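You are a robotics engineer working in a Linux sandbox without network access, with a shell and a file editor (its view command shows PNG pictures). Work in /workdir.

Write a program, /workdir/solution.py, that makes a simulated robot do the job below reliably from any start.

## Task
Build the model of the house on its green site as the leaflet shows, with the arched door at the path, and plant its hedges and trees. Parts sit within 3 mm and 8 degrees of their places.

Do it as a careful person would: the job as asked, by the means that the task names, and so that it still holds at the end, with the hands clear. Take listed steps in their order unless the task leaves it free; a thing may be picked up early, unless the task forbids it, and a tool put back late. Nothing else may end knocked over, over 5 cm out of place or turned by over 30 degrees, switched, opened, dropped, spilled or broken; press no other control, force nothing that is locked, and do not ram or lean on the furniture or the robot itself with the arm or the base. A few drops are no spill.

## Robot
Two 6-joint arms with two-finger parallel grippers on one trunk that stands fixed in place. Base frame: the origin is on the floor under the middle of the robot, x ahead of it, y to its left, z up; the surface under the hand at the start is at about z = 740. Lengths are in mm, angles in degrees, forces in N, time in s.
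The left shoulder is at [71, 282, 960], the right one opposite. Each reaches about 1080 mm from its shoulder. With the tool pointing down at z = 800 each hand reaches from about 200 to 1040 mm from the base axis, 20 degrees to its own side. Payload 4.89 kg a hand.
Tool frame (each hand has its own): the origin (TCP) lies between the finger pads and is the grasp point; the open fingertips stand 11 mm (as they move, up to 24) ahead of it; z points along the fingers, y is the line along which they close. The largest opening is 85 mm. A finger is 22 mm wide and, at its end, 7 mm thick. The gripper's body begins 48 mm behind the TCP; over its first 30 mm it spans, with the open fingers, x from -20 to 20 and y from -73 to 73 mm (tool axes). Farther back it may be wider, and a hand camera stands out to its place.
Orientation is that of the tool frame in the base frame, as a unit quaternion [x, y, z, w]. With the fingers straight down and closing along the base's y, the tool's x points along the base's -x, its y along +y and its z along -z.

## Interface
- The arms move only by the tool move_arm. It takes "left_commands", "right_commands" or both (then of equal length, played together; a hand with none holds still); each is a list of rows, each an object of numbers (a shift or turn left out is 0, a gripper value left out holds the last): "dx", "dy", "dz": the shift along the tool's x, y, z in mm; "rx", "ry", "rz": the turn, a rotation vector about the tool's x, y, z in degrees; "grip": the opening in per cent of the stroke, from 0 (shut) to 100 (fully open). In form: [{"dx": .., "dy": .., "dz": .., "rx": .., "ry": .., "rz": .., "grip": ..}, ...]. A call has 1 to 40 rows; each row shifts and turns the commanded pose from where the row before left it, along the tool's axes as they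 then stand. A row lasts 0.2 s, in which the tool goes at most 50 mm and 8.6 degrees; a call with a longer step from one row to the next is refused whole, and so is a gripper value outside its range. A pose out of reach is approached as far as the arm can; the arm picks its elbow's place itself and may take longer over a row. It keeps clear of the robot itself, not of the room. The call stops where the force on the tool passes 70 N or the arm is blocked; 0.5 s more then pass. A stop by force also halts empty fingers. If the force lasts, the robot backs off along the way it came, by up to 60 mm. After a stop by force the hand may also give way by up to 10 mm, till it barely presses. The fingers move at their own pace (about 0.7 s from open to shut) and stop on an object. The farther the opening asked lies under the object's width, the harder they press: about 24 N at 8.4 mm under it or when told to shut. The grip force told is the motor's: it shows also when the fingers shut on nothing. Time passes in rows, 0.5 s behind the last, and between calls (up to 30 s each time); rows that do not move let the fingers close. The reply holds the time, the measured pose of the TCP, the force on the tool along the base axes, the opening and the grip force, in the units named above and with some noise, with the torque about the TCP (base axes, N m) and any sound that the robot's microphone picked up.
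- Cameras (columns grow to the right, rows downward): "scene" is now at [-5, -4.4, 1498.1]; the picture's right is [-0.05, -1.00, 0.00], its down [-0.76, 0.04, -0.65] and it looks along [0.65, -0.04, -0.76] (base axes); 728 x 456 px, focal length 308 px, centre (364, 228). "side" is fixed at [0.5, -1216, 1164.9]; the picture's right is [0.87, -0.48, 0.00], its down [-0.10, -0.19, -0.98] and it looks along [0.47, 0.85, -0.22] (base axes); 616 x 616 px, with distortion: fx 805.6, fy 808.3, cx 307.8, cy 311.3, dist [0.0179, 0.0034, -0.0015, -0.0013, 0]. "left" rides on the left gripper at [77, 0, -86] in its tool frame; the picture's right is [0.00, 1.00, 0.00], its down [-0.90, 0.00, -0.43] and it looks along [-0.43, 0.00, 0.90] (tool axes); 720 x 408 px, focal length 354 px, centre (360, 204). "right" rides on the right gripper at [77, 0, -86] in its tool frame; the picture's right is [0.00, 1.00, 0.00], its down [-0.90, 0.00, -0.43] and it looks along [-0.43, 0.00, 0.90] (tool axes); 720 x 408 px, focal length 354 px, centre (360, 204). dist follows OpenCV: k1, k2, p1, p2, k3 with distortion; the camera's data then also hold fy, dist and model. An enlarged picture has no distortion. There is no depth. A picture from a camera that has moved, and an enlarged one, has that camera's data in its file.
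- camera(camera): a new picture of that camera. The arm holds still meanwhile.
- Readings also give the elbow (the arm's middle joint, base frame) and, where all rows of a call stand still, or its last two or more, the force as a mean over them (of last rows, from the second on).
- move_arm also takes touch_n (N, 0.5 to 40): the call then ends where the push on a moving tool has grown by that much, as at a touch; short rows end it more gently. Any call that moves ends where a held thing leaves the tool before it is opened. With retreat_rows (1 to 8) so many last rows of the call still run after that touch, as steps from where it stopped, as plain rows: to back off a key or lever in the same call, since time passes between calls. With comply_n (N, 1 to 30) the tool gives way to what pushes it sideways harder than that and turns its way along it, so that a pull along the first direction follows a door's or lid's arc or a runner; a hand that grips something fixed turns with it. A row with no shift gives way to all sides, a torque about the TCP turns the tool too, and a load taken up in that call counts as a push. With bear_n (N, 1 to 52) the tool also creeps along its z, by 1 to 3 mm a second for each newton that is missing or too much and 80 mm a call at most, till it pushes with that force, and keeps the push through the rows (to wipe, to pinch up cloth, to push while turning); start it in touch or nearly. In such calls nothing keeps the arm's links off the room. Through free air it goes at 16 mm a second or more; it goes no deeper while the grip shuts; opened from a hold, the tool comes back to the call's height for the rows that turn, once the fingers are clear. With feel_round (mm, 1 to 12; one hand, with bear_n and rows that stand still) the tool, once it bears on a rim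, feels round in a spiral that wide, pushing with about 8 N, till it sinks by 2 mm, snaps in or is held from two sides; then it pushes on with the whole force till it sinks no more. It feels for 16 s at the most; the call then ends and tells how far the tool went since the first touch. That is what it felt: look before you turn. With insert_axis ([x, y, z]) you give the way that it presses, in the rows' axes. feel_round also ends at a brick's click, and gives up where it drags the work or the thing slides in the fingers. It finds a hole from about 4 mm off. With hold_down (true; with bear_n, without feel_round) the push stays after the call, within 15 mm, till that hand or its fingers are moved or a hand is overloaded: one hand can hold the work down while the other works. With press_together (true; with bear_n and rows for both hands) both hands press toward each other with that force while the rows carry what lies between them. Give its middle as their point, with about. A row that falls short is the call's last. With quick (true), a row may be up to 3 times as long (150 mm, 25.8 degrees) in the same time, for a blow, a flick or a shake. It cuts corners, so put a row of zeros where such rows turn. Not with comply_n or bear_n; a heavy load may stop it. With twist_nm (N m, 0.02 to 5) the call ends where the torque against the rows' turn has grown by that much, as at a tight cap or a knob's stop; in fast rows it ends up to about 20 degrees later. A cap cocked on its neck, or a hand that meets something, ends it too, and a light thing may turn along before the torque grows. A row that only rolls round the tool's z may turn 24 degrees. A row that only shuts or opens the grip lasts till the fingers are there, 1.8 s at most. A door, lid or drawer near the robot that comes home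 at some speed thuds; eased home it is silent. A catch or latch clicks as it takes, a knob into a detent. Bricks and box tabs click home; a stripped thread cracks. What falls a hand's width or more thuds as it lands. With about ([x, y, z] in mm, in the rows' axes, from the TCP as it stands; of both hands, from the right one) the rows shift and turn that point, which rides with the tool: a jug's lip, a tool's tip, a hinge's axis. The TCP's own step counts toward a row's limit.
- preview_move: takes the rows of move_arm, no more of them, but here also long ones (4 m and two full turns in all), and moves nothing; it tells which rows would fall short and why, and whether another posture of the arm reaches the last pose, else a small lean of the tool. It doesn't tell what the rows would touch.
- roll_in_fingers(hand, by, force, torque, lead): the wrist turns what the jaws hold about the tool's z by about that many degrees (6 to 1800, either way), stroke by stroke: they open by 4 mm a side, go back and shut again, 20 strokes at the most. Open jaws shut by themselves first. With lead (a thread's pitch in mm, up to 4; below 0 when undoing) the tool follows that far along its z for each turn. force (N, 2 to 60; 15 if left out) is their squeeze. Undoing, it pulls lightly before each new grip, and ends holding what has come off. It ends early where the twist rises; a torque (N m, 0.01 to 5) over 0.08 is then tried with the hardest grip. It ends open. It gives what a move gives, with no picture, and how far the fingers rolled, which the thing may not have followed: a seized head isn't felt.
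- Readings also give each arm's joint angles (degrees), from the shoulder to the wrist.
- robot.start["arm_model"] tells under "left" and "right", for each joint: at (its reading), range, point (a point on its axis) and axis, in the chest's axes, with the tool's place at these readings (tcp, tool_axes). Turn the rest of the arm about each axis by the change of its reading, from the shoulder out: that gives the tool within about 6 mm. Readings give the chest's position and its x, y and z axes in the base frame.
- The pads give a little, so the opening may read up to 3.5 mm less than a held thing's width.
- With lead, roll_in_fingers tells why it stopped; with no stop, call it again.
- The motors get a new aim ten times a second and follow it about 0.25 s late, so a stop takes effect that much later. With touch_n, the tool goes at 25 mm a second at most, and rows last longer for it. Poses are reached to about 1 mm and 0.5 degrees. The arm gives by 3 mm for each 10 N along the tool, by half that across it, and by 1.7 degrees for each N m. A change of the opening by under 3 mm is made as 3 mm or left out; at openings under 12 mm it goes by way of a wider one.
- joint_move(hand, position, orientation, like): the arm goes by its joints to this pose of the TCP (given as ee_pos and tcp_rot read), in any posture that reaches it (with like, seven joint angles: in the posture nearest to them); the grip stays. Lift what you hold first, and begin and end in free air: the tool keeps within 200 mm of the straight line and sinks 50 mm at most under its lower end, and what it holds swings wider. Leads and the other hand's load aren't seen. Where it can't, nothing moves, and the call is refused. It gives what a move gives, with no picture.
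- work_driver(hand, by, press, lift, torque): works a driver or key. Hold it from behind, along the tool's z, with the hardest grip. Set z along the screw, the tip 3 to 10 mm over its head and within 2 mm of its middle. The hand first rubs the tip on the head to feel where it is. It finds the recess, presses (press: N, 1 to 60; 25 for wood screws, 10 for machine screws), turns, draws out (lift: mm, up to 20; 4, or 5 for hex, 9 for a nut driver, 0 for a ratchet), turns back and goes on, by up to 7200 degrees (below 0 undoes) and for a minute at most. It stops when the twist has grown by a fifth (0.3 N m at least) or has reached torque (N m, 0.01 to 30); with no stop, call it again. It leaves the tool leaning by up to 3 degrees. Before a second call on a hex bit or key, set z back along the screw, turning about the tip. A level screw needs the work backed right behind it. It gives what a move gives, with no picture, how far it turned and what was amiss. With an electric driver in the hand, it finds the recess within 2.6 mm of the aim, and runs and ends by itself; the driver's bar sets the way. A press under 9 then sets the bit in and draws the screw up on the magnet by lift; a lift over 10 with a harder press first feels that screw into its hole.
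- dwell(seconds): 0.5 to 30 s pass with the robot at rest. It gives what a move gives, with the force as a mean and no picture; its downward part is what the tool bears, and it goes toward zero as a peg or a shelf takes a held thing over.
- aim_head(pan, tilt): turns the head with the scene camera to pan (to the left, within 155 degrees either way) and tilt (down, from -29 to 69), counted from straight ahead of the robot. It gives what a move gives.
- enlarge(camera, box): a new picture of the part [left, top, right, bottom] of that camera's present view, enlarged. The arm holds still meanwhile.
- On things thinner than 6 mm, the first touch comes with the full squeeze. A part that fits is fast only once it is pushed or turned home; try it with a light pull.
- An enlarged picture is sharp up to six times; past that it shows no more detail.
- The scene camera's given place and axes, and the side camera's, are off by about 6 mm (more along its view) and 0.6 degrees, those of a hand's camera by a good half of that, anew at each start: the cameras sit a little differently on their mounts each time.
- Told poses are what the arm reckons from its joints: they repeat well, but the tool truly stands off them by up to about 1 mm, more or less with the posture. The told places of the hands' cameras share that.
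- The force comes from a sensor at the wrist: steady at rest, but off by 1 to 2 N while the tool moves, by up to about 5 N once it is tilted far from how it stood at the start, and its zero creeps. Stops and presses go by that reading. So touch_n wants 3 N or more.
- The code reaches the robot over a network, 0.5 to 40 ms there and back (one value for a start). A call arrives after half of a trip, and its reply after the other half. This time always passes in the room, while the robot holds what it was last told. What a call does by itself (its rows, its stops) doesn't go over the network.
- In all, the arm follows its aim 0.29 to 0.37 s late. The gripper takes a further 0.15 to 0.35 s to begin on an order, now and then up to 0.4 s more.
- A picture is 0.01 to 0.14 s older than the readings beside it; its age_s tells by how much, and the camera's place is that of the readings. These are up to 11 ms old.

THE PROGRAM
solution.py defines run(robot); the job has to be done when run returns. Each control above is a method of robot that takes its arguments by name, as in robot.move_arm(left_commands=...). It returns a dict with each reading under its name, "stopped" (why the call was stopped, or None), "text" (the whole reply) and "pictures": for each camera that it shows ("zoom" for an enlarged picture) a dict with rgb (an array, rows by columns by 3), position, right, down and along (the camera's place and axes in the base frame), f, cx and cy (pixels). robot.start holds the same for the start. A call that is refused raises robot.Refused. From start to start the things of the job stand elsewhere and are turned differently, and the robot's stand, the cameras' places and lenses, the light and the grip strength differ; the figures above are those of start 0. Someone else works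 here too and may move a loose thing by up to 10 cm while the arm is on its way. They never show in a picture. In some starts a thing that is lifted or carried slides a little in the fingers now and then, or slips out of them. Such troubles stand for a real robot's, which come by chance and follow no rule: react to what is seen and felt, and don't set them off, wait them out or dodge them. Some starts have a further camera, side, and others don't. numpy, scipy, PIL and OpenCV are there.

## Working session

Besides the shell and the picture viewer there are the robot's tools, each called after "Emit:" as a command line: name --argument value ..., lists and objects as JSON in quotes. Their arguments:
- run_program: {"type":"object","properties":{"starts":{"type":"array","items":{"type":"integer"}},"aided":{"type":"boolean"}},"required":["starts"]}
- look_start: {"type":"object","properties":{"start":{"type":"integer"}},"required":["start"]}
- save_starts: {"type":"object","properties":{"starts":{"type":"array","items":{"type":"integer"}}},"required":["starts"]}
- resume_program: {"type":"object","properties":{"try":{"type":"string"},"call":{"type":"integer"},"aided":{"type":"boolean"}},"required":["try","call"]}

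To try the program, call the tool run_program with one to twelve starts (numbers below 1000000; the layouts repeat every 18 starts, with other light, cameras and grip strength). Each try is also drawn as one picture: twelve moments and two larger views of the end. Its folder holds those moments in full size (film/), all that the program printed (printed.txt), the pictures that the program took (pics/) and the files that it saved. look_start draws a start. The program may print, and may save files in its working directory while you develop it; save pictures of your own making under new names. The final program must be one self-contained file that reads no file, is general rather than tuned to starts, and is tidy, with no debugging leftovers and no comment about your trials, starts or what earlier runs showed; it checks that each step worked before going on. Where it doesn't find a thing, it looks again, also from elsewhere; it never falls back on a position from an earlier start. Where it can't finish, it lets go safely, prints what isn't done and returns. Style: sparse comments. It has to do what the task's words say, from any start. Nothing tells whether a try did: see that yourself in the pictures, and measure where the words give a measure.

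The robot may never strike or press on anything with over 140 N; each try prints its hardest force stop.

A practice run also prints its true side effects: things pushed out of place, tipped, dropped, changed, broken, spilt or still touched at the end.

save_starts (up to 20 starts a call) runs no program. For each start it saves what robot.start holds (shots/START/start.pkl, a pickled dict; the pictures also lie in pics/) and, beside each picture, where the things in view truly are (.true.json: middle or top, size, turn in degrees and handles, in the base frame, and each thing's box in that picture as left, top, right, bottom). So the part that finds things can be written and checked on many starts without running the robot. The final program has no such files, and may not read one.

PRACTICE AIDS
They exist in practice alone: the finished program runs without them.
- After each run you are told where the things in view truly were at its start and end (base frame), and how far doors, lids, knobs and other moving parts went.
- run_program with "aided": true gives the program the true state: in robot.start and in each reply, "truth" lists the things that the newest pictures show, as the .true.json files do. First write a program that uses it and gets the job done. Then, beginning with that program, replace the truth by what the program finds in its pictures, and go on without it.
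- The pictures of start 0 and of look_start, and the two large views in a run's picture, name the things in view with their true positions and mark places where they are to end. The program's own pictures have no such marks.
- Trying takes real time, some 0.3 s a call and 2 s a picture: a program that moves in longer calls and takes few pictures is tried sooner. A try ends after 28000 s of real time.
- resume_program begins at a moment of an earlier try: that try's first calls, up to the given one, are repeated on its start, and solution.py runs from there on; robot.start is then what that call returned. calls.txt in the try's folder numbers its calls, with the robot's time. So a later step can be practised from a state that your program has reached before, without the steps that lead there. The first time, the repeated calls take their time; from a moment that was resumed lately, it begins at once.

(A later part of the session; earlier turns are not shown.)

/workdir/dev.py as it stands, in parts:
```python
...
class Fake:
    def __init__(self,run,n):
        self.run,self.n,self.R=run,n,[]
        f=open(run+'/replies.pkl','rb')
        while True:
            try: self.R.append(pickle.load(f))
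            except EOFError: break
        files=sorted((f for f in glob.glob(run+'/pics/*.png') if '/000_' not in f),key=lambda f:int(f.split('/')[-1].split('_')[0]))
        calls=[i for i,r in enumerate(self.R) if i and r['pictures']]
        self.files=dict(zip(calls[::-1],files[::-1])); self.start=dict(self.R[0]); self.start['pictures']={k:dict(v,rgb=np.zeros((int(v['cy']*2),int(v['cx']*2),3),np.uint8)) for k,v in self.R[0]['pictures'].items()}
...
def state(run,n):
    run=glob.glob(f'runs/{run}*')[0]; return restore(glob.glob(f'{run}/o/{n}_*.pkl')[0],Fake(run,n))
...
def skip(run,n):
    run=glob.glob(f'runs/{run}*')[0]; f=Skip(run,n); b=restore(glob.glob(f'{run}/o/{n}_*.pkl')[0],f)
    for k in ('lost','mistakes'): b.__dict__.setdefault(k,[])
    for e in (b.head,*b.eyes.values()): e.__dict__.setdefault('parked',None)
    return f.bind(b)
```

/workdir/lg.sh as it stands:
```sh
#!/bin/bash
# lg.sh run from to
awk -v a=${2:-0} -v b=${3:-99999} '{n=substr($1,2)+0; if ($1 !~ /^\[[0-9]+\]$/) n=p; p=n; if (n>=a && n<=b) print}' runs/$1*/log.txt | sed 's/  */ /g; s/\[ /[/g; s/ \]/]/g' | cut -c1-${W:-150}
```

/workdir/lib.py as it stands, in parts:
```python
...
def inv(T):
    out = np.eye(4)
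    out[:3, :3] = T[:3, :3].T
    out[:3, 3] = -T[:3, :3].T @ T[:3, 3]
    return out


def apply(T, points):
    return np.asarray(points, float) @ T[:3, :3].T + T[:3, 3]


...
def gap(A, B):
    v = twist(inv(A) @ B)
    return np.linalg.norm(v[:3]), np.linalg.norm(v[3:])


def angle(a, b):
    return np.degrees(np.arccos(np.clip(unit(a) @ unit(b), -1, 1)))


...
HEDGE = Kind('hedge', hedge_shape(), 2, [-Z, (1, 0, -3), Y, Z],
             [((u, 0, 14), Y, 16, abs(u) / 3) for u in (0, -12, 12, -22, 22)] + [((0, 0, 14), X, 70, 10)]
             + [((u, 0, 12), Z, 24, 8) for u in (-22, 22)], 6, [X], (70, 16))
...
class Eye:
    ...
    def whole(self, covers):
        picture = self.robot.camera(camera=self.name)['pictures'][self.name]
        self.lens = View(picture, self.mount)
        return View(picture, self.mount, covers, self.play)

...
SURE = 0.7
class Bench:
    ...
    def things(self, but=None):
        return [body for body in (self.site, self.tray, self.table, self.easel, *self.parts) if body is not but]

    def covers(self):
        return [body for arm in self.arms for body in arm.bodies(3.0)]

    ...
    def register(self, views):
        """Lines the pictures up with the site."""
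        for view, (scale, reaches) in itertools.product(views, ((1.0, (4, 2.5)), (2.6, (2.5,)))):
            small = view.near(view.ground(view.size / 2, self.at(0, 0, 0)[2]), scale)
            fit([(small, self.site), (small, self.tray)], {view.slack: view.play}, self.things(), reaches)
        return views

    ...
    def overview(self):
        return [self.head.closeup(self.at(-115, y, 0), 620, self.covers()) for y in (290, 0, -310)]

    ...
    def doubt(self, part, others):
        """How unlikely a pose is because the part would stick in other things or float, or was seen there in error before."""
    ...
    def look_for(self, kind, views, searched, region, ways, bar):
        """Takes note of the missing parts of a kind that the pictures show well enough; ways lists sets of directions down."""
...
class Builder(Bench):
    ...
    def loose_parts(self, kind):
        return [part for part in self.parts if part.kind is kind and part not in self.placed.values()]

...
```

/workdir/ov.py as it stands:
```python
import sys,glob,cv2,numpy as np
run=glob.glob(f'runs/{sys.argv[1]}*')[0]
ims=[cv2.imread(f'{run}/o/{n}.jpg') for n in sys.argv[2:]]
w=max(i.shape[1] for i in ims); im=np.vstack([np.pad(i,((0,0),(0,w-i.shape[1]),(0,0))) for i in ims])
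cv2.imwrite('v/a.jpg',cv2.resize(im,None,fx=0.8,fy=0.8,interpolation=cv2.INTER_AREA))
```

View /workdir/runs/018_start5/film.png

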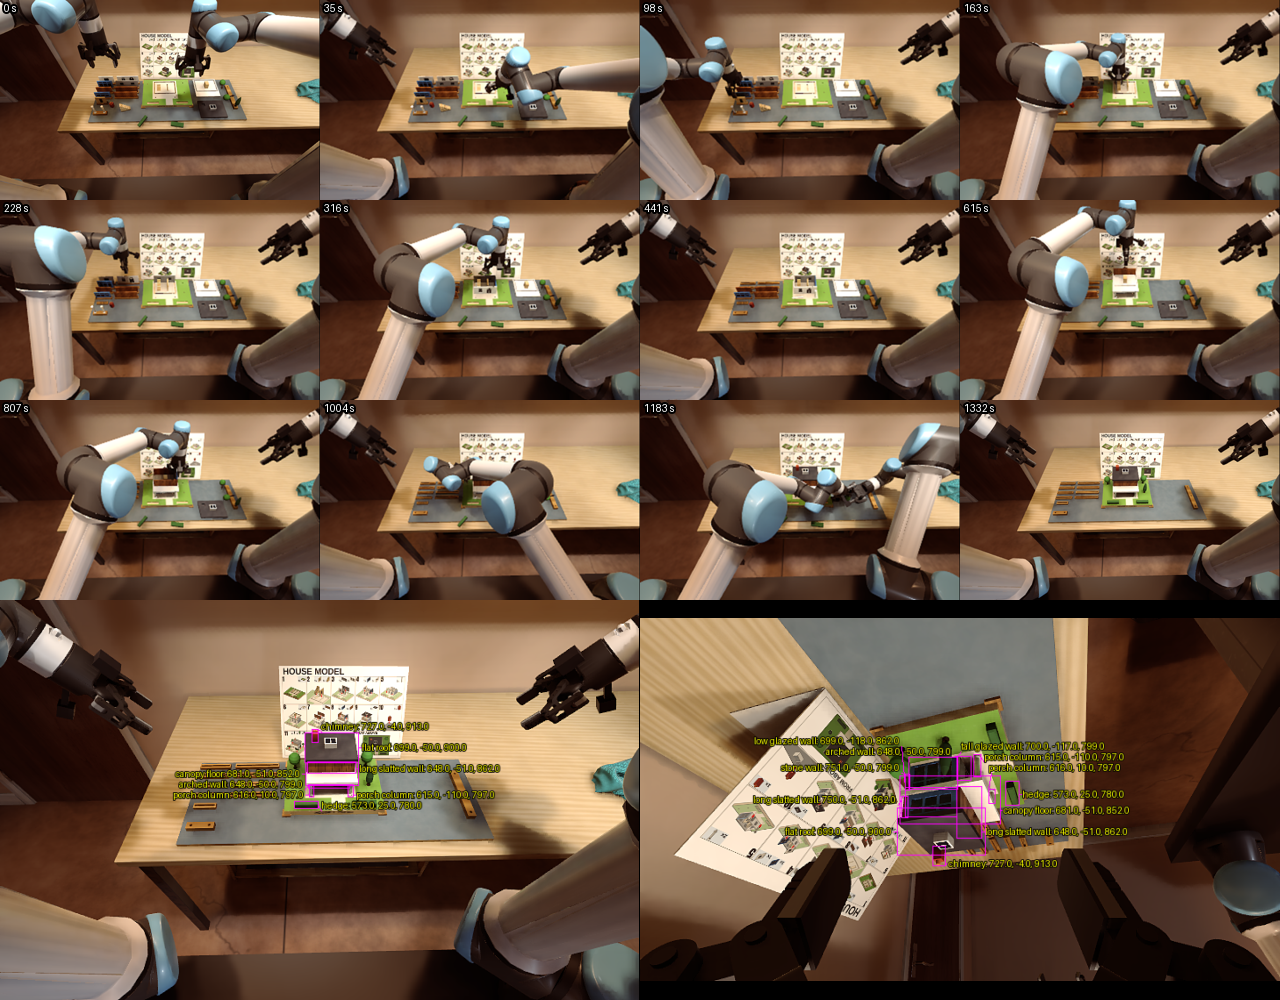

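```bash
cd /workdir; ls runs/018_start5/film; for k in 2 3 5 6; do echo == $k; W=170 ./lg.sh 018_start$k | grep -E "CAL|TROUBLE|HUNT|relay|PUT|SURVEY"; W=170 ./lg.sh 018_start$k | grep DONE | sed 's/.*DONE//' | tr '\n' ';'; echo; done
```

```text
00_0s.png
01_35s.png
02_98s.png
03_163s.png
04_228s.png
05_316s.png
06_441s.png
07_615s.png
08_807s.png
09_1004s.png
10_1183s.png
11_1332s.png
== 2
[28] CAL 6s [699.76, -98.86, 773.41, 0.01, 0.01, 0.08] easel [122.5 -40.1 -24.4 1.8 -0.9 8.] [-8.5 -3.7 6.7 -0.1 0.6 -0.5] [2.7 -2. 4.7 -0. -0. -0.3] [-0.3 2.8 -3. 0. -0.
[41] SURVEY 84s missing []
[588] relay 1s left 31.1 [0. -1.2 9.7] w70 stance 0.0 t77 o85 [-130. -240.8 132.9]
[593] TROUBLE it is not where it was
[603] HUNT 9s hedge missing 0 (array([-228.8, 69.3, -9.5]), 1, array([-0.1, 1.2, -0.1, 0.]))
[606] SURVEY 1s missing []
[671] SURVEY 1s missing []
 0 [0.4 0.3]; 1 [0.4 0.3]; 2 [0.7 0.2]; 3 [0.3 0.2]; 4 [0.6 0.4]; 5 [1.3 1.8]; 6 [0.2 0.2]; 7 [0.5 0.2]; 8 [0.9 0.1]; 9 [0.5 0.4]; 10 [0.7 0.2]; 11 [0.5 0.4]; 12 [1.2 0.6]; 13 [1.3 0.2]; 14 [0.5 1.]; 15 [0.4 0.3]; 16 [0.4 0.3]; 17 [0.9 0.5]; 18 [0.5 0.2]; 19 [0.3 0.3];
== 3
[26] CAL 6s [750.38, -99.59, 773.9, -0.0, -0.01, 0.08] easel [104.8 43.1 -31.9 0.4 0.3 0.7] [-4.2 -5.6 3.2 -0. 0.5 -0.2] [0.4 0.9 -1.6 0.1 -0.3 -0.1] [0.5 -1.3 6.1 0.1 0.
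[39] SURVEY 87s missing []
[356] TROUBLE it slipped out of the fingers
[367] HUNT 5s long slatted wall missing 0 (array([-65.9, 242.2, 7.7]), 0, array([0.2, -0.4, -0.5, 0.]))
[370] SURVEY 1s missing []
[636] TROUBLE it is not where it was
[646] HUNT 41s hedge missing 0 (array([-253. , -132.8, -13.1]), 17, array([-125.5, -207.7, -19.3, 0.]))
[649] SURVEY 1s missing []
[685] SURVEY 1s missing []
 0 [0.5 0.2]; 1 [0.1 0.3]; 2 [0.4 0.3]; 3 [0.2 0.2]; 4 [0.6 1.6]; 5 [0.8 0.5]; 6 [0.4 0.2]; 7 [0.3 0.2]; 8 [0.6 0.2]; 9 [0.3 0.2]; 10 [0.2 0.2]; 11 [0.8 0.7]; 12 [0.4 0.7]; 13 [0.8 0.1]; 14 [0.8 2.1]; 15 [0.6 0.3]; 16 [0.6 0.7]; 17 [0.6 0.9]; 18 [0.4 0.3]; 19 [0.2 0.3];
== 5
[28] CAL 6s [700.81, -49.06, 772.58, 0.01, 0.02, -0.02] easel [101.7 -48.6 -22.4 -0.1 -1.1 -1.9] [-2.4 -5.1 10.5 -0.2 0. -0.1] [1.5 0.8 4.6 -0.4 0.2 0.2] [1.6 0.3 -5.3 -0
[41] SURVEY 111s missing []
[266] TROUBLE it slipped out of the fingers
[277] HUNT 5s column missing 0 (array([-90.3, 48.2, 7.3]), 91, array([1.5, 1.1, -1.1, 90.]))
[280] SURVEY 2s missing []
[280] relay 0s right 7.3 [0. 0. 46.] w14 stance 0.0 t45 o30 [-180. 204.6 55.5]
[284] relay 0s right 7.3 [0. 0. 46.] w14 stance 0.0 t45 o30 [-180. 204.6 55.5]
[290] relay 0s right 7.3 [0. 0. 46.] w14 stance 0.0 t45 o30 [-180. 204.6 55.5]
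[395] TROUBLE it slipped out of the fingers
[406] HUNT 31s long slatted wall missing 0 (array([-79.6, 241.7, 8.8]), 34, array([1.2, 0.7, -1.6, 35.]))
[409] SURVEY 6s missing ['long slatted wall']
[417] HUNT 34s long slatted wall missing 0 (array([-79.7, 241.9, 8.7]), 34, array([1.2, 0.8, -1.6, 35.]))
[644] TROUBLE it sits badly in the fingers
[648] PUT DOWN
[659] HUNT 15s round tree missing 0 (array([32.9, -189.9, -1.7]), 96, '')
[662] SURVEY 1s missing []
[662] relay 0s left 21.2 [-0. -0.4 51.4] w39 stance 0.0 t39 o55 [-133.8 -230.3 57.8]
[666] relay 0s left 21.2 [-0. -0.4 51.4] w39 stance 0.0 t39 o55 [-133.8 -230.3 57.8]
[672] relay 0s left 21.2 [-0. -0.4 51.4] w39 stance 0.0 t39 o55 [-133.8 -230.3 57.8]
[735] relay 0s right 18.8 [0. 0. 7.] w16 stance 0.0 t65 o32 [-120. -267.6 38.2]
[777] SURVEY 1s missing []
 0 [0.3 0.1]; 1 [0.3 0.3]; 2 [0.4 0.2]; 3 [0.3 0.2]; 4 [0.4 0.3]; 5 [0.5 0.5]; 6 [0.2 0.1]; 7 [0.5 0.3]; 8 [0.6 0.2]; 9 [0.6 0.3]; 10 [0.3 0.4]; 11 [0.6 0.5]; 12 [1.5 0.6]; 13 [0.4 0.1]; 14 [0.4 0.9]; 15 [0.3 0.2]; 16 [0.5 0.3]; 17 [0.7 0.1]; 18 [0.2 0.9]; 19 [0.4 0.6];
== 6
[28] CAL 6s [699.52, -99.49, 772.0, -0.01, -0.0, 0.14] easel [117.9 7.7 -19.8 1.2 -0.5 3.4] [-7.8 -3.2 7.8 -0.4 0.6 0.2] [-0.7 -2. -4.9 0. 0.2 -0.1] [1.7 0.1 -3.2 -0.2 0.
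[41] SURVEY 114s missing ['round tree']
[82] TROUBLE stopped on the way
[94] HUNT 17s staircase missing 0 (array([-105.4, 206.7, -11.]), 89, array([-0.4, -0. , -2. , 90.]))
[97] SURVEY 8s missing []
[97] relay 0s right 7.7 [10. 0. 18.] w22 stance 0.0 t45 o38 [-110. -260.5 60.4]
[101] relay 0s right 7.7 [10. 0. 18.] w22 stance 0.0 t52 o38 [-110. -261.7 59.]
[107] relay 0s right 7.7 [10. 0. 18.] w22 stance 0.0 t52 o38 [-110. -261.7 59.]
[247] TROUBLE it slipped out of the fingers
[258] HUNT 6s short white wall missing 0 (array([15.5, 310.4, -8.2]), 90, array([-0.8, 0.9, -2.3, 90.]))
[261] SURVEY 2s missing []
[261] TROUBLE no grip suits
[264] SURVEY 2s missing []
[264] TROUBLE no grip suits
[267] SURVEY 2s missing []
[267] TROUBLE no grip suits
[270] SURVEY 1s missing []
[270] TROUBLE no grip suits
[273] SURVEY 2s missing []
[273] TROUBLE no grip suits
[276] SURVEY 1s missing []
[276] TROUBLE no grip suits
 0 [0.5 0.3]; 1 [0.3 0.4]; 2 [0.5 0.3]; 3 [0.2 0.2]; 4 [1.1 1.3];
```

```bash
cd /workdir; cat > end.py <<'EOF'
import sys,glob,cv2,numpy as np
ims=[]
for a in sys.argv[1:]:
  for run in sorted(glob.glob(f'runs/{a}*')):
    fs=sorted(glob.glob(run+'/pics/*.png'),key=lambda f:int(f.split('/')[-1].split('_')[0]))
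    im=cv2.imread(fs[-2]); im=(255*(im/255.)**0.75).astype(np.uint8); h,w=im.shape[:2]
    im=cv2.resize(im[:int(h*.78),int(w*.15):int(w*.85)],(640,450),interpolation=cv2.INTER_CUBIC); cv2.putText(im,run[5:],(5,440),0,0.6,(255,0,0),2); ims.append(im)
while len(ims)%3: ims.append(ims[0]*0)
cv2.imwrite('v/a.jpg',np.vstack([np.hstack(ims[i:i+3]) for i in range(0,len(ims),3)]))
EOF
python3 end.py 018; W=200 ./lg.sh 018_start6 70 84;  W=200 ./lg.sh 018_start6 236 261
```

```text
[70] measure 0.95/0.86 3 [-0.2 -18.5 -8.3 -0.3 -0. 0.] [-0.6 0.2 -2.3 0.]
[70] DONE 0 [0.5 0.3]
[70] STEP 1 staircase
[70] plan 1s left 5.6 [10. 0. 18.] w22 stance -0.3 t1 o32
[71] grip 85 85.2 [0.5 0.9 0.4] 
[72] send l 10 miss [-0.3 0.1 -1.1] [-0.3 -0.1 0.] F [0.6 0. 0.2] T [1 8 0] w 85.2 
[75] inspect 1s [-196. 234.3 -21.6 0.4 -0.1 0.] [-1.1 0.2 -1.2 0.]
[75] plan 0s left 5.6 [10. 0. 18.] w22 stance -0.3 t0 o32
[76] grip 32 31.6 [0.7 -0.2 0.4] 
[77] send l 3 miss [-0.1 -0.4 -0.2] [0.1 -0.2 0.3] F [0.1 0.6 0.9] T [-9 3 0] w 31.6 
[78] send l 15 6 miss [-0.6 -0.1 0.] [0.1 0.3 0.3] F [0.8 1.5 0.7] T [-21 9 3] w 31.6 
[79] send l 1 miss [-0.6 -0.1 0.2] [0.1 0.3 0.3] F [0.6 1.6 1.] T [-22 7 3] w 31.6 
[80] grip 0 22.0 [0.6 1.5 1.2] 
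[81] send l 7 miss [-0.4 -0.2 0.1] [0.1 0.3 0.3] F [0.2 1.2 0.1] T [-16 2 1] w 22.0 
[82] send l 18 miss [-0.4 -1.1 6.5] [0.1 -0.3 -0.3] F [-3.4 1.6 15.3] T [-15 -8 1] w 22.0 STOP None[27.2 51.6 60.3 112.1 90.3 27.]
[82] TROUBLE stopped on the way
[84] send l 11 20 miss [0.5 0.1 -0.6] [0. 0. 0.] F [-0.6 0.7 0.7] T [-9 -11 0] w 0.0 
[236] grip 85 85.2 [0.2 1.4 0.2] 
[237] send l 14 miss [0.4 0. -0.5] [-0.1 -0.1 -0.] F [0.5 0.8 0.2] T [-12 5 1] w 85.2 
[240] inspect 1s [63. 383.5 -19.2 -0.2 -0.1 -90.3] [-1.4 0.3 -2.3 0.]
[240] plan 0s left 9.3 [0. 0. 43.] w6 stance -0.3 t0 o16
[241] grip 16 16.0 [0.5 1.3 0.8] 
[242] send l 3 miss [0.3 -0.7 -0.3] [0.2 0.1 0.3] F [0.4 1.3 1.3] T [-18 4 0] w 16.0 
[243] send l 15 6 miss [0.8 -0.1 0.6] [-0.3 0. -0.3] F [0.1 1.5 0.8] T [-21 -1 3] w 16.0 
[244] send l 1 miss [0.7 -0.1 0.6] [-0.3 0. -0.3] F [-0.1 1.7 0.7] T [-23 -4 2] w 16.0 
[245] grip 0 6.0 [0.4 1.7 0.5] 
[246] send l 7 miss [-0. -0.2 -0.] [-0.2 0. -0.3] F [0. 1.4 -0.1] T [-19 -2 1] w 6.0 
[247] TROUBLE it slipped out of the fingers
[248] send l 10 20 miss [-0.1 -0.2 -0.3] [-0.1 -0.1 -0.2] F [0.1 1.4 0.2] T [-20 0 2] w 0.0 
[249] send l 9 miss [0.9 -0.3 0.3] [-0.1 0. 0.1] F [-0.1 1.7 0.6] T [-18 3 -3] w 0.0 
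[250] grip 85 85.2 [1. 1.9 1.1] 
[254] send l 14 miss [-0.6 -0.1 -0.6] [0.3 -0.1 -0.2] F [1.1 0.3 -0.1] T [-4 13 4] w 85.2 
[256] send l 15 miss [0.2 0. 0.] [-0.1 -0. -0.1] F [0. 1. 0.5] T [-13 -1 1] w 85.2 
[258] send l 7 miss [-0.3 -0.1 0.2] [0.1 0.3 0.1] F [-0.1 1.4 0.3] T [-18 2 -2] w 85.2 
[258] HUNT 6s short white wall missing 0 (array([15.5, 310.4, -8.2]), 90, array([-0.8, 0.9, -2.3, 90.]))
[261] SURVEY 2s missing []
[261] STEP 5 short white wall
[261] TROUBLE no grip suits
```

View /workdir/v/a.jpg

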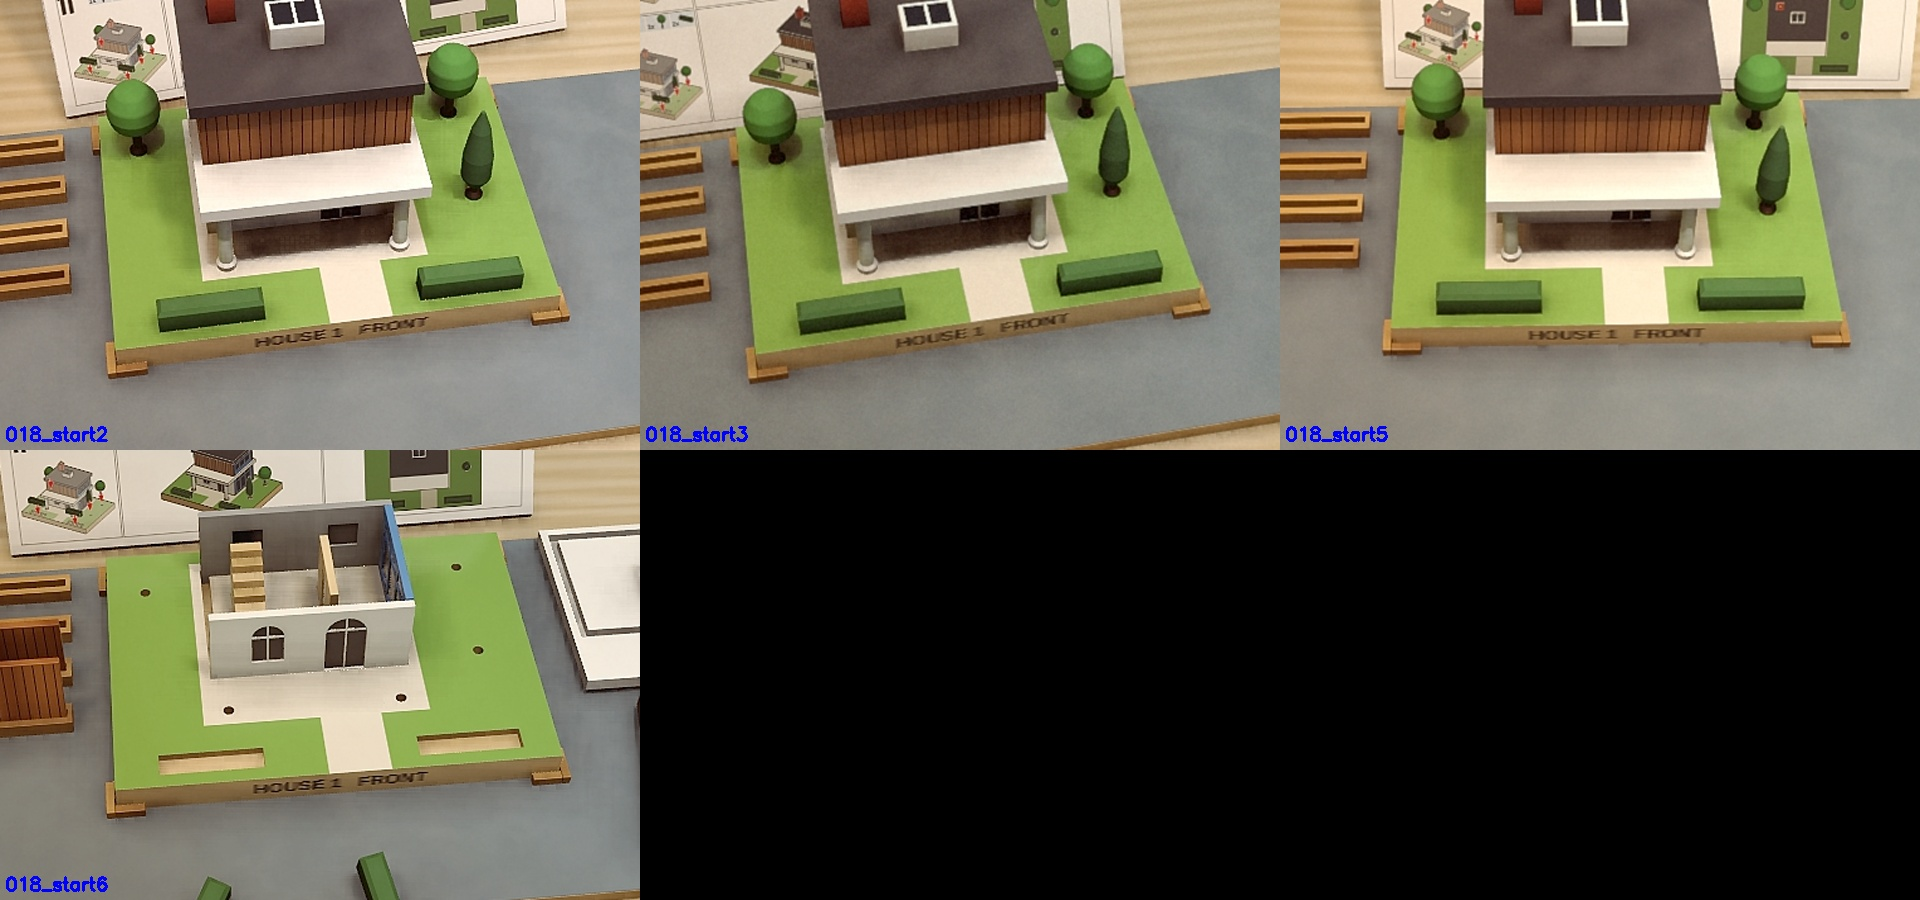

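```bash
cd /workdir; W=170 ./lg.sh 018_start2 584 606; echo; W=170 ./lg.sh 018_start3 630 650; echo; W=170 ./lg.sh 018_start5 622 700; grep -h "in hand" runs/018*/log.txt | python3 -c "
import sys,re,numpy as np
for l in sys.stdin:
    v=np.array(l.split('hand')[1].strip()[1:-1].split(),float)
    if np.abs(v).max()>4: print(l.split(']')[0],v)"
```

```text
[584] grip 46 46.0 [-0.2 0.5 1.] 
[585] send r 8 miss [-0.2 0.1 -0.4] [-0. 0.3 0.] F [-0.2 0.5 0.9] T [-7 -2 3] w 46.0 
[588] measure 0.89/0.77 3 [40.2 -122.5 -11.9 -0.1 -0.5 -59.9] 
[588] DONE 17 [0.9 0.5]
[588] STEP 18 hedge
[588] relay 1s left 31.1 [0. -1.2 9.7] w70 stance 0.0 t77 o85 [-130. -240.8 132.9]
[588] plan 3s right 14.6 [0. 0. 18.5] w16 stance 4.1 t2 o26
[589] grip 85 85.2 [-0.2 0.2 1.] 
[590] send r 19 miss [0.3 0.3 0.] [-0. 0.2 -0.2] F [-0.6 0.3 0.5] T [-4 -9 6] w 85.2 
[593] TROUBLE it is not where it was
[594] send r 11 20 miss [0.7 0.5 -0.2] [-0. 0.1 -0.] F [-0.2 0.6 0.3] T [-9 -3 3] w 85.2 
[595] send r 23 miss [0. -0.8 -1.8] [0.2 -0.2 -0.2] F [0.2 0.9 1.3] T [-25 10 3] w 85.2 
[599] send r 14 miss [-0.8 0.4 0.2] [0. 0.1 0.2] F [-0.5 0.9 1.4] T [-11 -13 8] w 85.2 
[601] send r 15 miss [-0.6 -0. 0.4] [0.1 -0.3 0.1] F [0. 1.3 1.] T [-21 2 4] w 85.2 
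[603] send r 10 miss [-0.7 -0.5 -0.6] [-0.2 0.1 -0.4] F [-0.3 0.8 1.4] T [-23 3 0] w 85.2 
[603] HUNT 9s hedge missing 0 (array([-228.8, 69.3, -9.5]), 1, array([-0.1, 1.2, -0.1, 0.]))
[606] SURVEY 1s missing []
[606] STEP 18 hedge
[606] plan 2s right 20.0 [-22. 0. 9.5] w16 stance 0.1 t1 o26

[631] measure 0.72/0.60 3 [-127.3 75.2 -5.8 -0.3 0.2 -89.8] [-0. 0.4 0.1 0.]
[631] DONE 18 [0.4 0.3]
[631] STEP 19 hedge
[631] plan 1s right 15.4 [0. 0. 9.5] w16 stance 1.6 t17 o26
[632] grip 85 85.3 [0.2 -0.1 0.5] 
[633] send r 18 miss [0. 0.6 0.1] [-0.1 -0.1 0.] F [0.5 -0.3 0.1] T [0 9 3] w 85.3 
[636] TROUBLE it is not where it was
[637] send r 11 20 miss [0.4 0.1 0.1] [-0. -0. 0.] F [0.3 -0.4 -0.7] T [2 3 3] w 85.3 
[638] send r 17 miss [0.7 -0.2 -1.1] [0.1 0.2 -0.2] F [1.2 -0.7 1.8] T [-12 27 12] w 85.3 
[642] send r 14 miss [0.1 -0.2 -0.6] [0. -0. -0.] F [0.2 0.2 1.4] T [-3 -6 -2] w 85.3 
[644] send r 15 miss [-0.4 -0.1 -0.2] [-0.1 -0. 0.2] F [0.6 0. 1.1] T [-7 11 3] w 85.3 
[646] send r 7 miss [-0. -0.7 0.4] [0. -0.2 -0.2] F [0.8 -0.6 1.7] T [-11 21 9] w 85.3 
[646] HUNT 41s hedge missing 0 (array([-253. , -132.8, -13.1]), 17, array([-125.5, -207.7, -19.3, 0.]))
[649] SURVEY 1s missing []
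[649] STEP 19 hedge
[649] plan 1s right 15.6 [0. 0. 9.5] w16 stance 1.8 t17 o26
[650] send r 13 miss [-1.9 0.7 0.8] [0.1 0.2 -0.] F [0.7 -0.4 0.] T [4 12 3] w 85.3 

[622] grip 85 85.2 [1. 1. 2.] 
[623] send r 33 miss [0.2 -0.3 0.4] [-0.3 0.2 0.2] F [1.5 1.6 0.8] T [-8 10 -15] w 85.2 
[626] inspect 1s [-87.8 -428. -27. -63. 0.4 5.9] 
[626] plan 0s right 15.9 [5. 0. 44.3] w39 stance 4.6 t33 o49
[627] grip 49 49.2 [1.7 1.8 0.9] 
[628] send r 4 miss [0.6 -0.8 0.2] [0.2 0. -0.2] F [0.9 1.4 0.2] T [-14 4 -11] w 49.2 
[629] send r 15 6 miss [0.2 -0.3 0.3] [0.1 0.1 -0.2] F [1.2 1.5 0.5] T [-15 10 -10] w 49.2 
[630] send r 1 miss [0.2 -0.2 0.5] [0.2 0. -0.2] F [1. 1.5 0.7] T [-13 8 -9] w 49.2 
[631] grip 0 38.9 [1. 1.1 0.4] 
[632] send r 7 miss [0. -0.2 0.1] [0.1 0. -0.] F [0.9 0.8 -0.1] T [-8 5 -10] w 38.9 
[633] send r 24 miss [-1.2 0.6 -0.1] [0. -0. 0.3] F [0.1 0.4 0.9] T [-8 1 -3] w 38.9 
[636] measure 0.84/0.53 3 [62.7 -98.7 27.2 13.6 -38.6 44.2] 
[636] in hand [9.5 0.8 3.3 1.6 -39.8 -1.8]
[637] send r 26 miss [0.1 -0.1 0.4] [-0.2 -0.1 0.1] F [0.1 0.5 -0.6] T [-6 -3 1] w 38.9 
[640] measure 0.79/0.89 3 [54.3 -138.9 21.9 -12.1 -22.6 -44.] 
[640] in hand [6.1 0.8 0.2 1.9 -24.7 -0.6]
[641] send r 16 miss [0. 0.1 -0.] [0.1 0.1 -0.2] F [1. 0.9 -1.9] T [-1 19 10] w 38.9 
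[644] measure 0.87/0.89 3 [54.5 -146.3 20.5 -18.4 -24.8 -43.7] 
[644] in hand [3.6 0.8 1.9 6.1 -29.6 1.5]
[644] TROUBLE it sits badly in the fingers
[645] send r 5 miss [0.4 -0.3 -0.5] [0. 0. -0.] F [1.2 1.1 -2.3] T [3 24 11] w 38.9 
[646] send r 35 4 miss [0.3 -1.3 42.3] [0. 0. -0.] F [1.1 1.4 -1.] T [0 16 8] w 38.9 STOP the force on the tool changed by as much as was asked; the 
[647] grip 55 55.2 [1.3 0.9 -1.4] 
[648] send r 8 miss [-0.3 0.4 0.2] [0. 0. 0.] F [1.2 1. -2.4] T [4 24 10] w 55.2 
[648] PUT DOWN
[649] send r 10 20 miss [-0.5 0.2 -0.3] [0. 0. 0.] F [0.9 1.3 -2.5] T [1 22 8] w 55.2 
[650] send r 20 miss [-0.5 0.4 -1.] [0.2 -0.1 0.1] F [0.8 0.6 -0.2] T [-6 6 1] w 55.2 
[651] grip 85 85.2 [1.1 0.4 0.] 
[655] send r 14 miss [0.4 -0.5 -0.5] [-0.2 -0.1 -0.1] F [1. 1.1 -0.9] T [-14 16 4] w 85.2 
[657] send r 15 miss [-0.5 -0.8 0.4] [-0.2 0.1 -0.2] F [0.7 0.1 -0.1] T [-1 5 0] w 85.2 
[659] send r 8 miss [0.1 -0.1 -0.8] [0.1 -0. 0.] F [0.5 0.2 0.4] T [-7 4 -1] w 85.2 
[659] HUNT 15s round tree missing 0 (array([32.9, -189.9, -1.7]), 96, '')
[662] SURVEY 1s missing []
[662] STEP 17 round tree
[662] relay 0s left 21.2 [-0. -0.4 51.4] w39 stance 0.0 t39 o55 [-133.8 -230.3 57.8]
[662] plan 9s right 14.7 [-12.1 0. 60.] w39 stance 7.4 t24 o49
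[663] send r 17 miss [-0.1 0.3 -0.4] [-0.2 0.1 0.2] F [0.8 0.8 2.] T [-4 15 -7] w 85.2 
[666] inspect 1s [3.7 -167.4 1.9 58.7 76.4 -0.7] 
[666] relay 0s left 21.2 [-0. -0.4 51.4] w39 stance 0.0 t39 o55 [-133.8 -230.3 57.8]
[666] plan 9s right 15.2 [-12.1 0. 60.] w39 stance 7.9 t24 o49
[667] grip 49 49.2 [0.9 0.9 2.] 
[668] send r 3 miss [-0.6 -0.2 0.3] [0. 0. -0.2] F [0.8 0.8 2.] T [0 14 -8] w 49.2 
[669] send r 23 5 miss [-1.2 1.1 4.9] [-0. 0.1 -0.1] F [0.1 0.3 2.7] T [2 8 -4] w 49.2 STOP the force on the tool changed by as much as was asked; the 
[670] send r 1 miss [0. 0.3 0.1] [0. -0. -0.1] F [1.1 0.3 1.3] T [1 13 -9] w 49.2 
[671] grip 0 37.9 [1. 0.3 1.7] 
[672] send r 7 miss [-0.8 0.4 -0.5] [0.1 -0. -0.1] F [0.9 0.6 1.] T [-2 13 -8] w 37.9 
[672] relay 0s left 21.2 [-0. -0.4 51.4] w39 stance 0.0 t39 o55 [-133.8 -230.3 57.8]
[674] send r 61 miss [-0.1 0.6 -1.] [0.4 -0.2 0.2] F [3.1 3.1 -3.5] T [33 27 54] w 37.9 
[677] measure 0.92/0.90 3 [-100.6 -264.7 0.9 -6.2 -45.4 -65.] 
[677] in hand [-1.3 0.8 1.2 -0.3 0.6 -0.3]
[678] send l 17 miss [0.5 0.5 -0.6] [-0.2 0.2 0.3] F [-0.4 1.7 0.8] T [-13 -8 -4] w 85.2 
[681] measure 0.80/0.84 3 [-100.5 -264.7 0.6 -5.4 -45.4 -65.7] 
[681] in hand [-0.2 -0.5 -0.2 -0.6 0.4 -0.7]
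[682] grip 55 55.2 [0.1 1.4 1.] 
[683] send l 3 miss [0.5 -0.3 -0.5] [-0. -0.3 0.1] F [0.2 1.1 1.] T [-9 0 -4] w 55.2 
[684] send l 15 6 miss [0.4 -0.2 0.1] [-0. -0.3 0.1] F [0.2 1.7 1.1] T [-12 2 -7] w 55.2 
[685] send l 1 miss [0.5 -0.1 0.2] [-0. -0.3 0.1] F [0. 1.5 1.] T [-10 -2 -5] w 55.2 
[686] grip 0 37.2 [0.1 0.8 3.1] 
[687] grip 50 50.4 [3.2 2.5 -3.7] 
[688] send r 8 miss [-0.6 -0.5 0.] [-0. -0.1 -0.1] F [3. 3.4 -3.6] T [34 29 51] w 50.4 
[689] send r 21 miss [-0.2 -0.1 0.2] [-0.1 0. -0.1] F [0.9 0.4 -0.6] T [-2 5 3] w 50.4 
[690] grip 85 85.2 [0.6 0.4 -0.4] 
[691] send l 20 miss [0.3 -0.7 -0.2] [0.4 -0.1 -0.1] F [0. 0.2 0.8] T [1 -4 1] w 37.2 
[694] measure 0.88/0.72 3 [41.4 -122.4 15.6 0.3 -0.5 -3.7] 
[694] in hand [0.1 -0.8 0.2 -0.5 0.1 3.6]
[695] send l 5 10 miss [0.1 -0.1 0.1] [-0.2 -0. 0.1] F [0. 0.9 0.5] T [-9 -5 4] w 37.2 
[696] send l 7 7 miss [1.4 0.4 0.8] [-0.2 -0.4 0.1] F [2.8 0.2 1.7] T [-9 -16 2] w 37.2 
[697] send l 2 8 miss [1.5 0.4 1.1] [-0.4 -0.4 0.1] F [3.1 0.6 2.2] T [-17 -13 3] w 37.2 
[700] measure 0.85/0.83 3 [39.5 -121.7 -9.2 -0.3 2.9 -2.9] 
[700] in hand [0.4 -1.7 -2. -3. -0.2 -1.6]
[83 [ 0.8 -0.2  5.4  0.   0.7 -0.1]
[267 [ 0.7  0.5 15.6  0.1  0.1  0.5]
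[324 [-1.  -0.9 20.6 -0.8 -0.8 -0. ]
[171 [-0.7  0.6 17.5 -0.9  0.5 -0.1]
[364 [-1.3 -0.8 12.8  0.9  0.5  0.1]
[636 [  9.5   0.8   3.3   1.6 -39.8  -1.8]
[640 [  6.1   0.8   0.2   1.9 -24.7  -0.6]
[644 [  3.6   0.8   1.9   6.1 -29.6   1.5]
```

```bash
cd /workdir; python3 ov.py 018_start5 626 636 640 644; cp v/a.jpg v/b.jpg; python3 - <<'EOF'
import cv2,numpy as np
cv2.imwrite('/workdir/v/a.jpg',np.vstack([cv2.imread('/workdir/runs/018_start2/o/593.jpg'),cv2.imread('/workdir/runs/018_start3/o/636.jpg')]))
EOF
```

```text
(no output)
```

View /workdir/v/b.jpg

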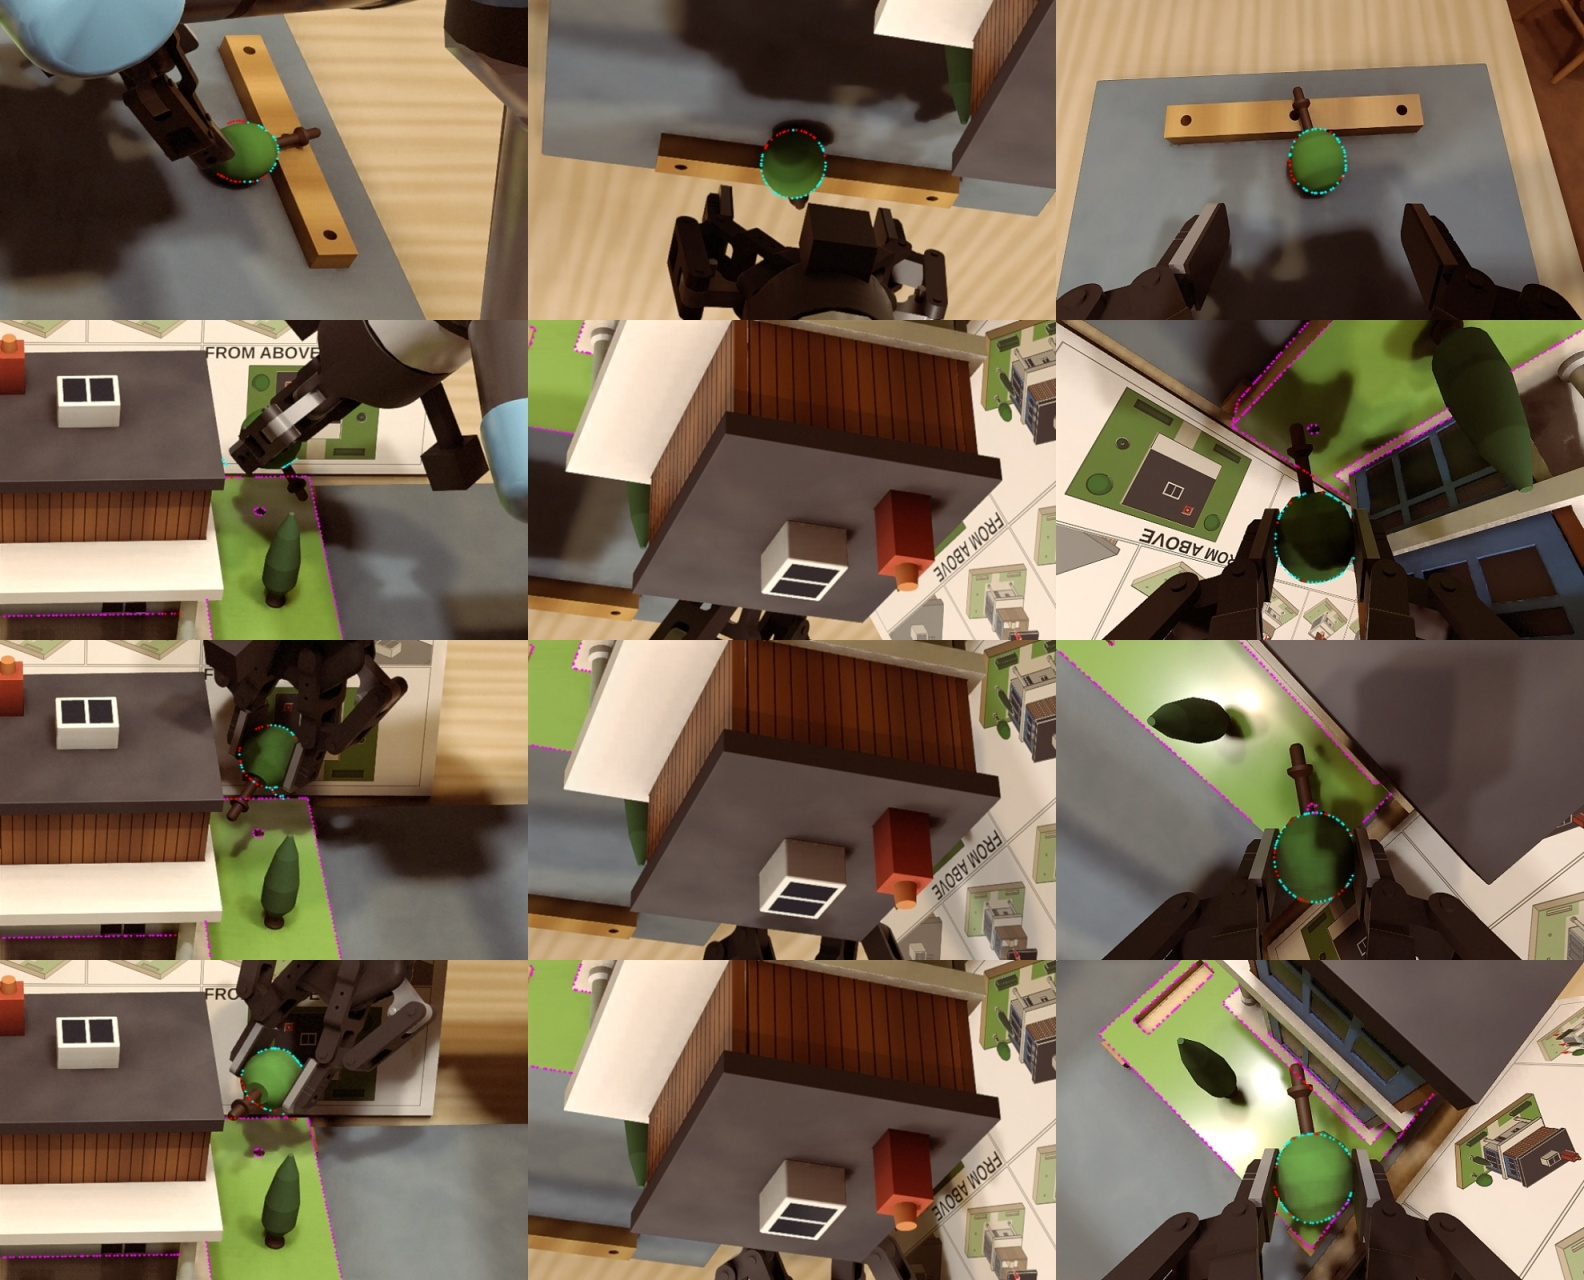

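View /workdir/v/a.jpg

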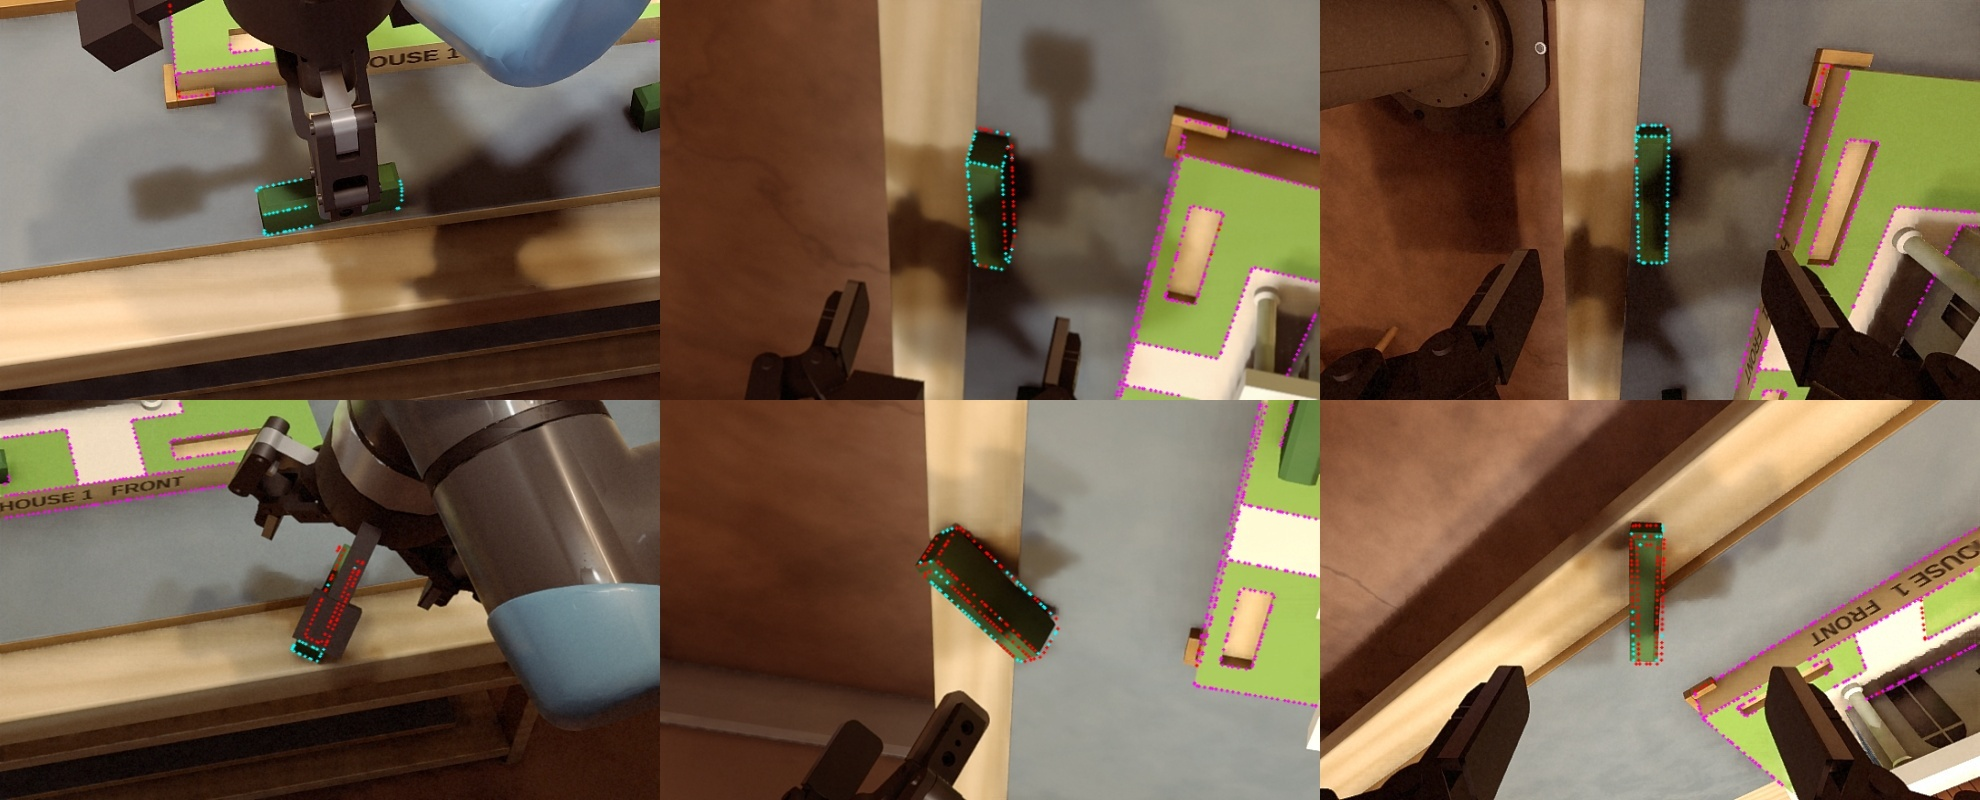

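```bash
cd /workdir; W=170 ./lg.sh 018_start2 41 41; cat > t6.py <<'EOF'
from dev import *
import lib
st=lib.settled; ld=lib.lead
def spy(b):
    def sett(*a,**k):
        r=st(*a,**k); print('--')
        for m,p in r[:4]: print(f'{m.edges:.2f} {m.colours:.2f} q{m.quality:.2f} e{m.evidence:.1f} d{b.doubt(p,b.things()):.2f}',apply(inv(b.site.T),p.middle),round(angle(p.T[:3,2],Z)))
        return r
    def le(*a):
        r=ld(*a); print('lead',round(r)); return r
    lib.settled=sett; lib.lead=le
def survey_views(run):
    n=min(int(f.split('/')[-1].split('_')[0]) for f in glob.glob(f'runs/{run}/o/*_survey.pkl'))
    b=skip(run,n); views=b.overview()
    for arm in b.arms:
        for _ in range(2): views.append(b.eyes[arm].whole(b.covers()))
    b.register(views)
    s=state(run,min(int(f.split('/')[-1].split('_')[0]) for f in glob.glob(f'runs/{run}/o/*_step.pkl'))); b.parts=s.parts
    return b,views
def working(b): return max(b.arms,key=lambda a:gap(a.aim,a.home)[0])
def inspect(run,n,kind):
    b=state(run,n); a=working(b); p=min(b.loose_parts(kind),key=lambda p:np.linalg.norm(p.middle-a.aim[:3,3])); spy(b)
    try: b.inspect(p,a)
    except Trouble as e: print(e)
    return b,p
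if __name__=='__main__':
    b,views=survey_views('018_start2'); b.parts=[p for p in b.parts if p.kind is not HEDGE]; spy(b)
    b.look_for(HEDGE,views,views,b.on_table,[HEDGE.rests[:2]],SURE+.12)
    print('INSPECT'); inspect('018_start2',590,HEDGE)
EOF
python3 t6.py
```

```text
[41] send r 13 miss [0. -0.3 -0.5] [-0.3 -0.1 -0.2] F [0.1 0.7 0.5] T [-16 6 -1] w 85.2 
[41] SURVEY 84s missing []
[41] canopy floor [3. -272.2 3.] tilt 0 [0.2 1. -0.7 0.]
[41] roof [-181.9 -292.2 -5.7] tilt 0 [0.3 0.7 -0.3 0.]
[41] staircase [-188.4 235.4 5.2] tilt 1 [0. 1.3 -0.4 0.]
[41] hedge [-192.5 -130. -9.7] tilt 3 [36.4 -198.1 -0.3 0.]
[41] hedge [-228.5 69.3 -12.5] tilt 178 [0.2 1.1 -3. 0.]
[41] round tree [71.4 -402.8 -7.6] tilt 78 
[41] chimney [-112.6 311.3 0.3] tilt 2 [-0.3 1.3 -0.2 0.]
[41] STEP 0 partition
[41] plan 1s left 6.1 [0. 0. 31.] w6 stance 0.1 t0 o16
--
0.92 0.82 q0.89 e8.6 d0.00 [-192.56 -129.98   -9.69] 3
0.92 0.82 q0.89 e8.6 d0.00 [-192.55 -129.98   -9.7 ] 3
0.82 0.89 q0.77 e5.2 d0.07 [-225.28   69.46  -14.71] 2
0.81 0.89 q0.77 e5.2 d0.07 [-225.21   69.52  -14.78] 2
--
0.92 0.82 q0.89 e8.6 d0.00 [-192.55 -129.98   -9.69] 3
0.77 0.84 q0.79 e6.4 d0.01 [-195.35 -128.39   -5.61] 11
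0.81 0.89 q0.77 e5.2 d0.07 [-225.18   69.54  -14.84] 2
0.71 0.83 q0.69 e3.9 d0.06 [-233.55   71.13   -1.8 ] 24
--
0.93 0.85 q0.89 e6.9 d0.02 [-192.49 -129.97  -12.55] 178
lead -71
--
0.93 0.93 q0.92 e7.4 d0.01 [-228.46   69.33  -12.48] 178
lead 147
INSPECT
--
0.86 0.75 q0.82 e5.0 d0.36 [-228.82   69.14  -12.25] 179
0.86 0.75 q0.82 e5.0 d0.36 [-228.83   69.14  -12.23] 179
--
0.86 0.75 q0.82 e5.0 d0.36 [-228.85   69.14  -12.21] 179
--
0.77 0.72 q0.76 e4.7 d0.36 [-228.9    69.25   -9.45] 1
lead 27
it is not where it was
```

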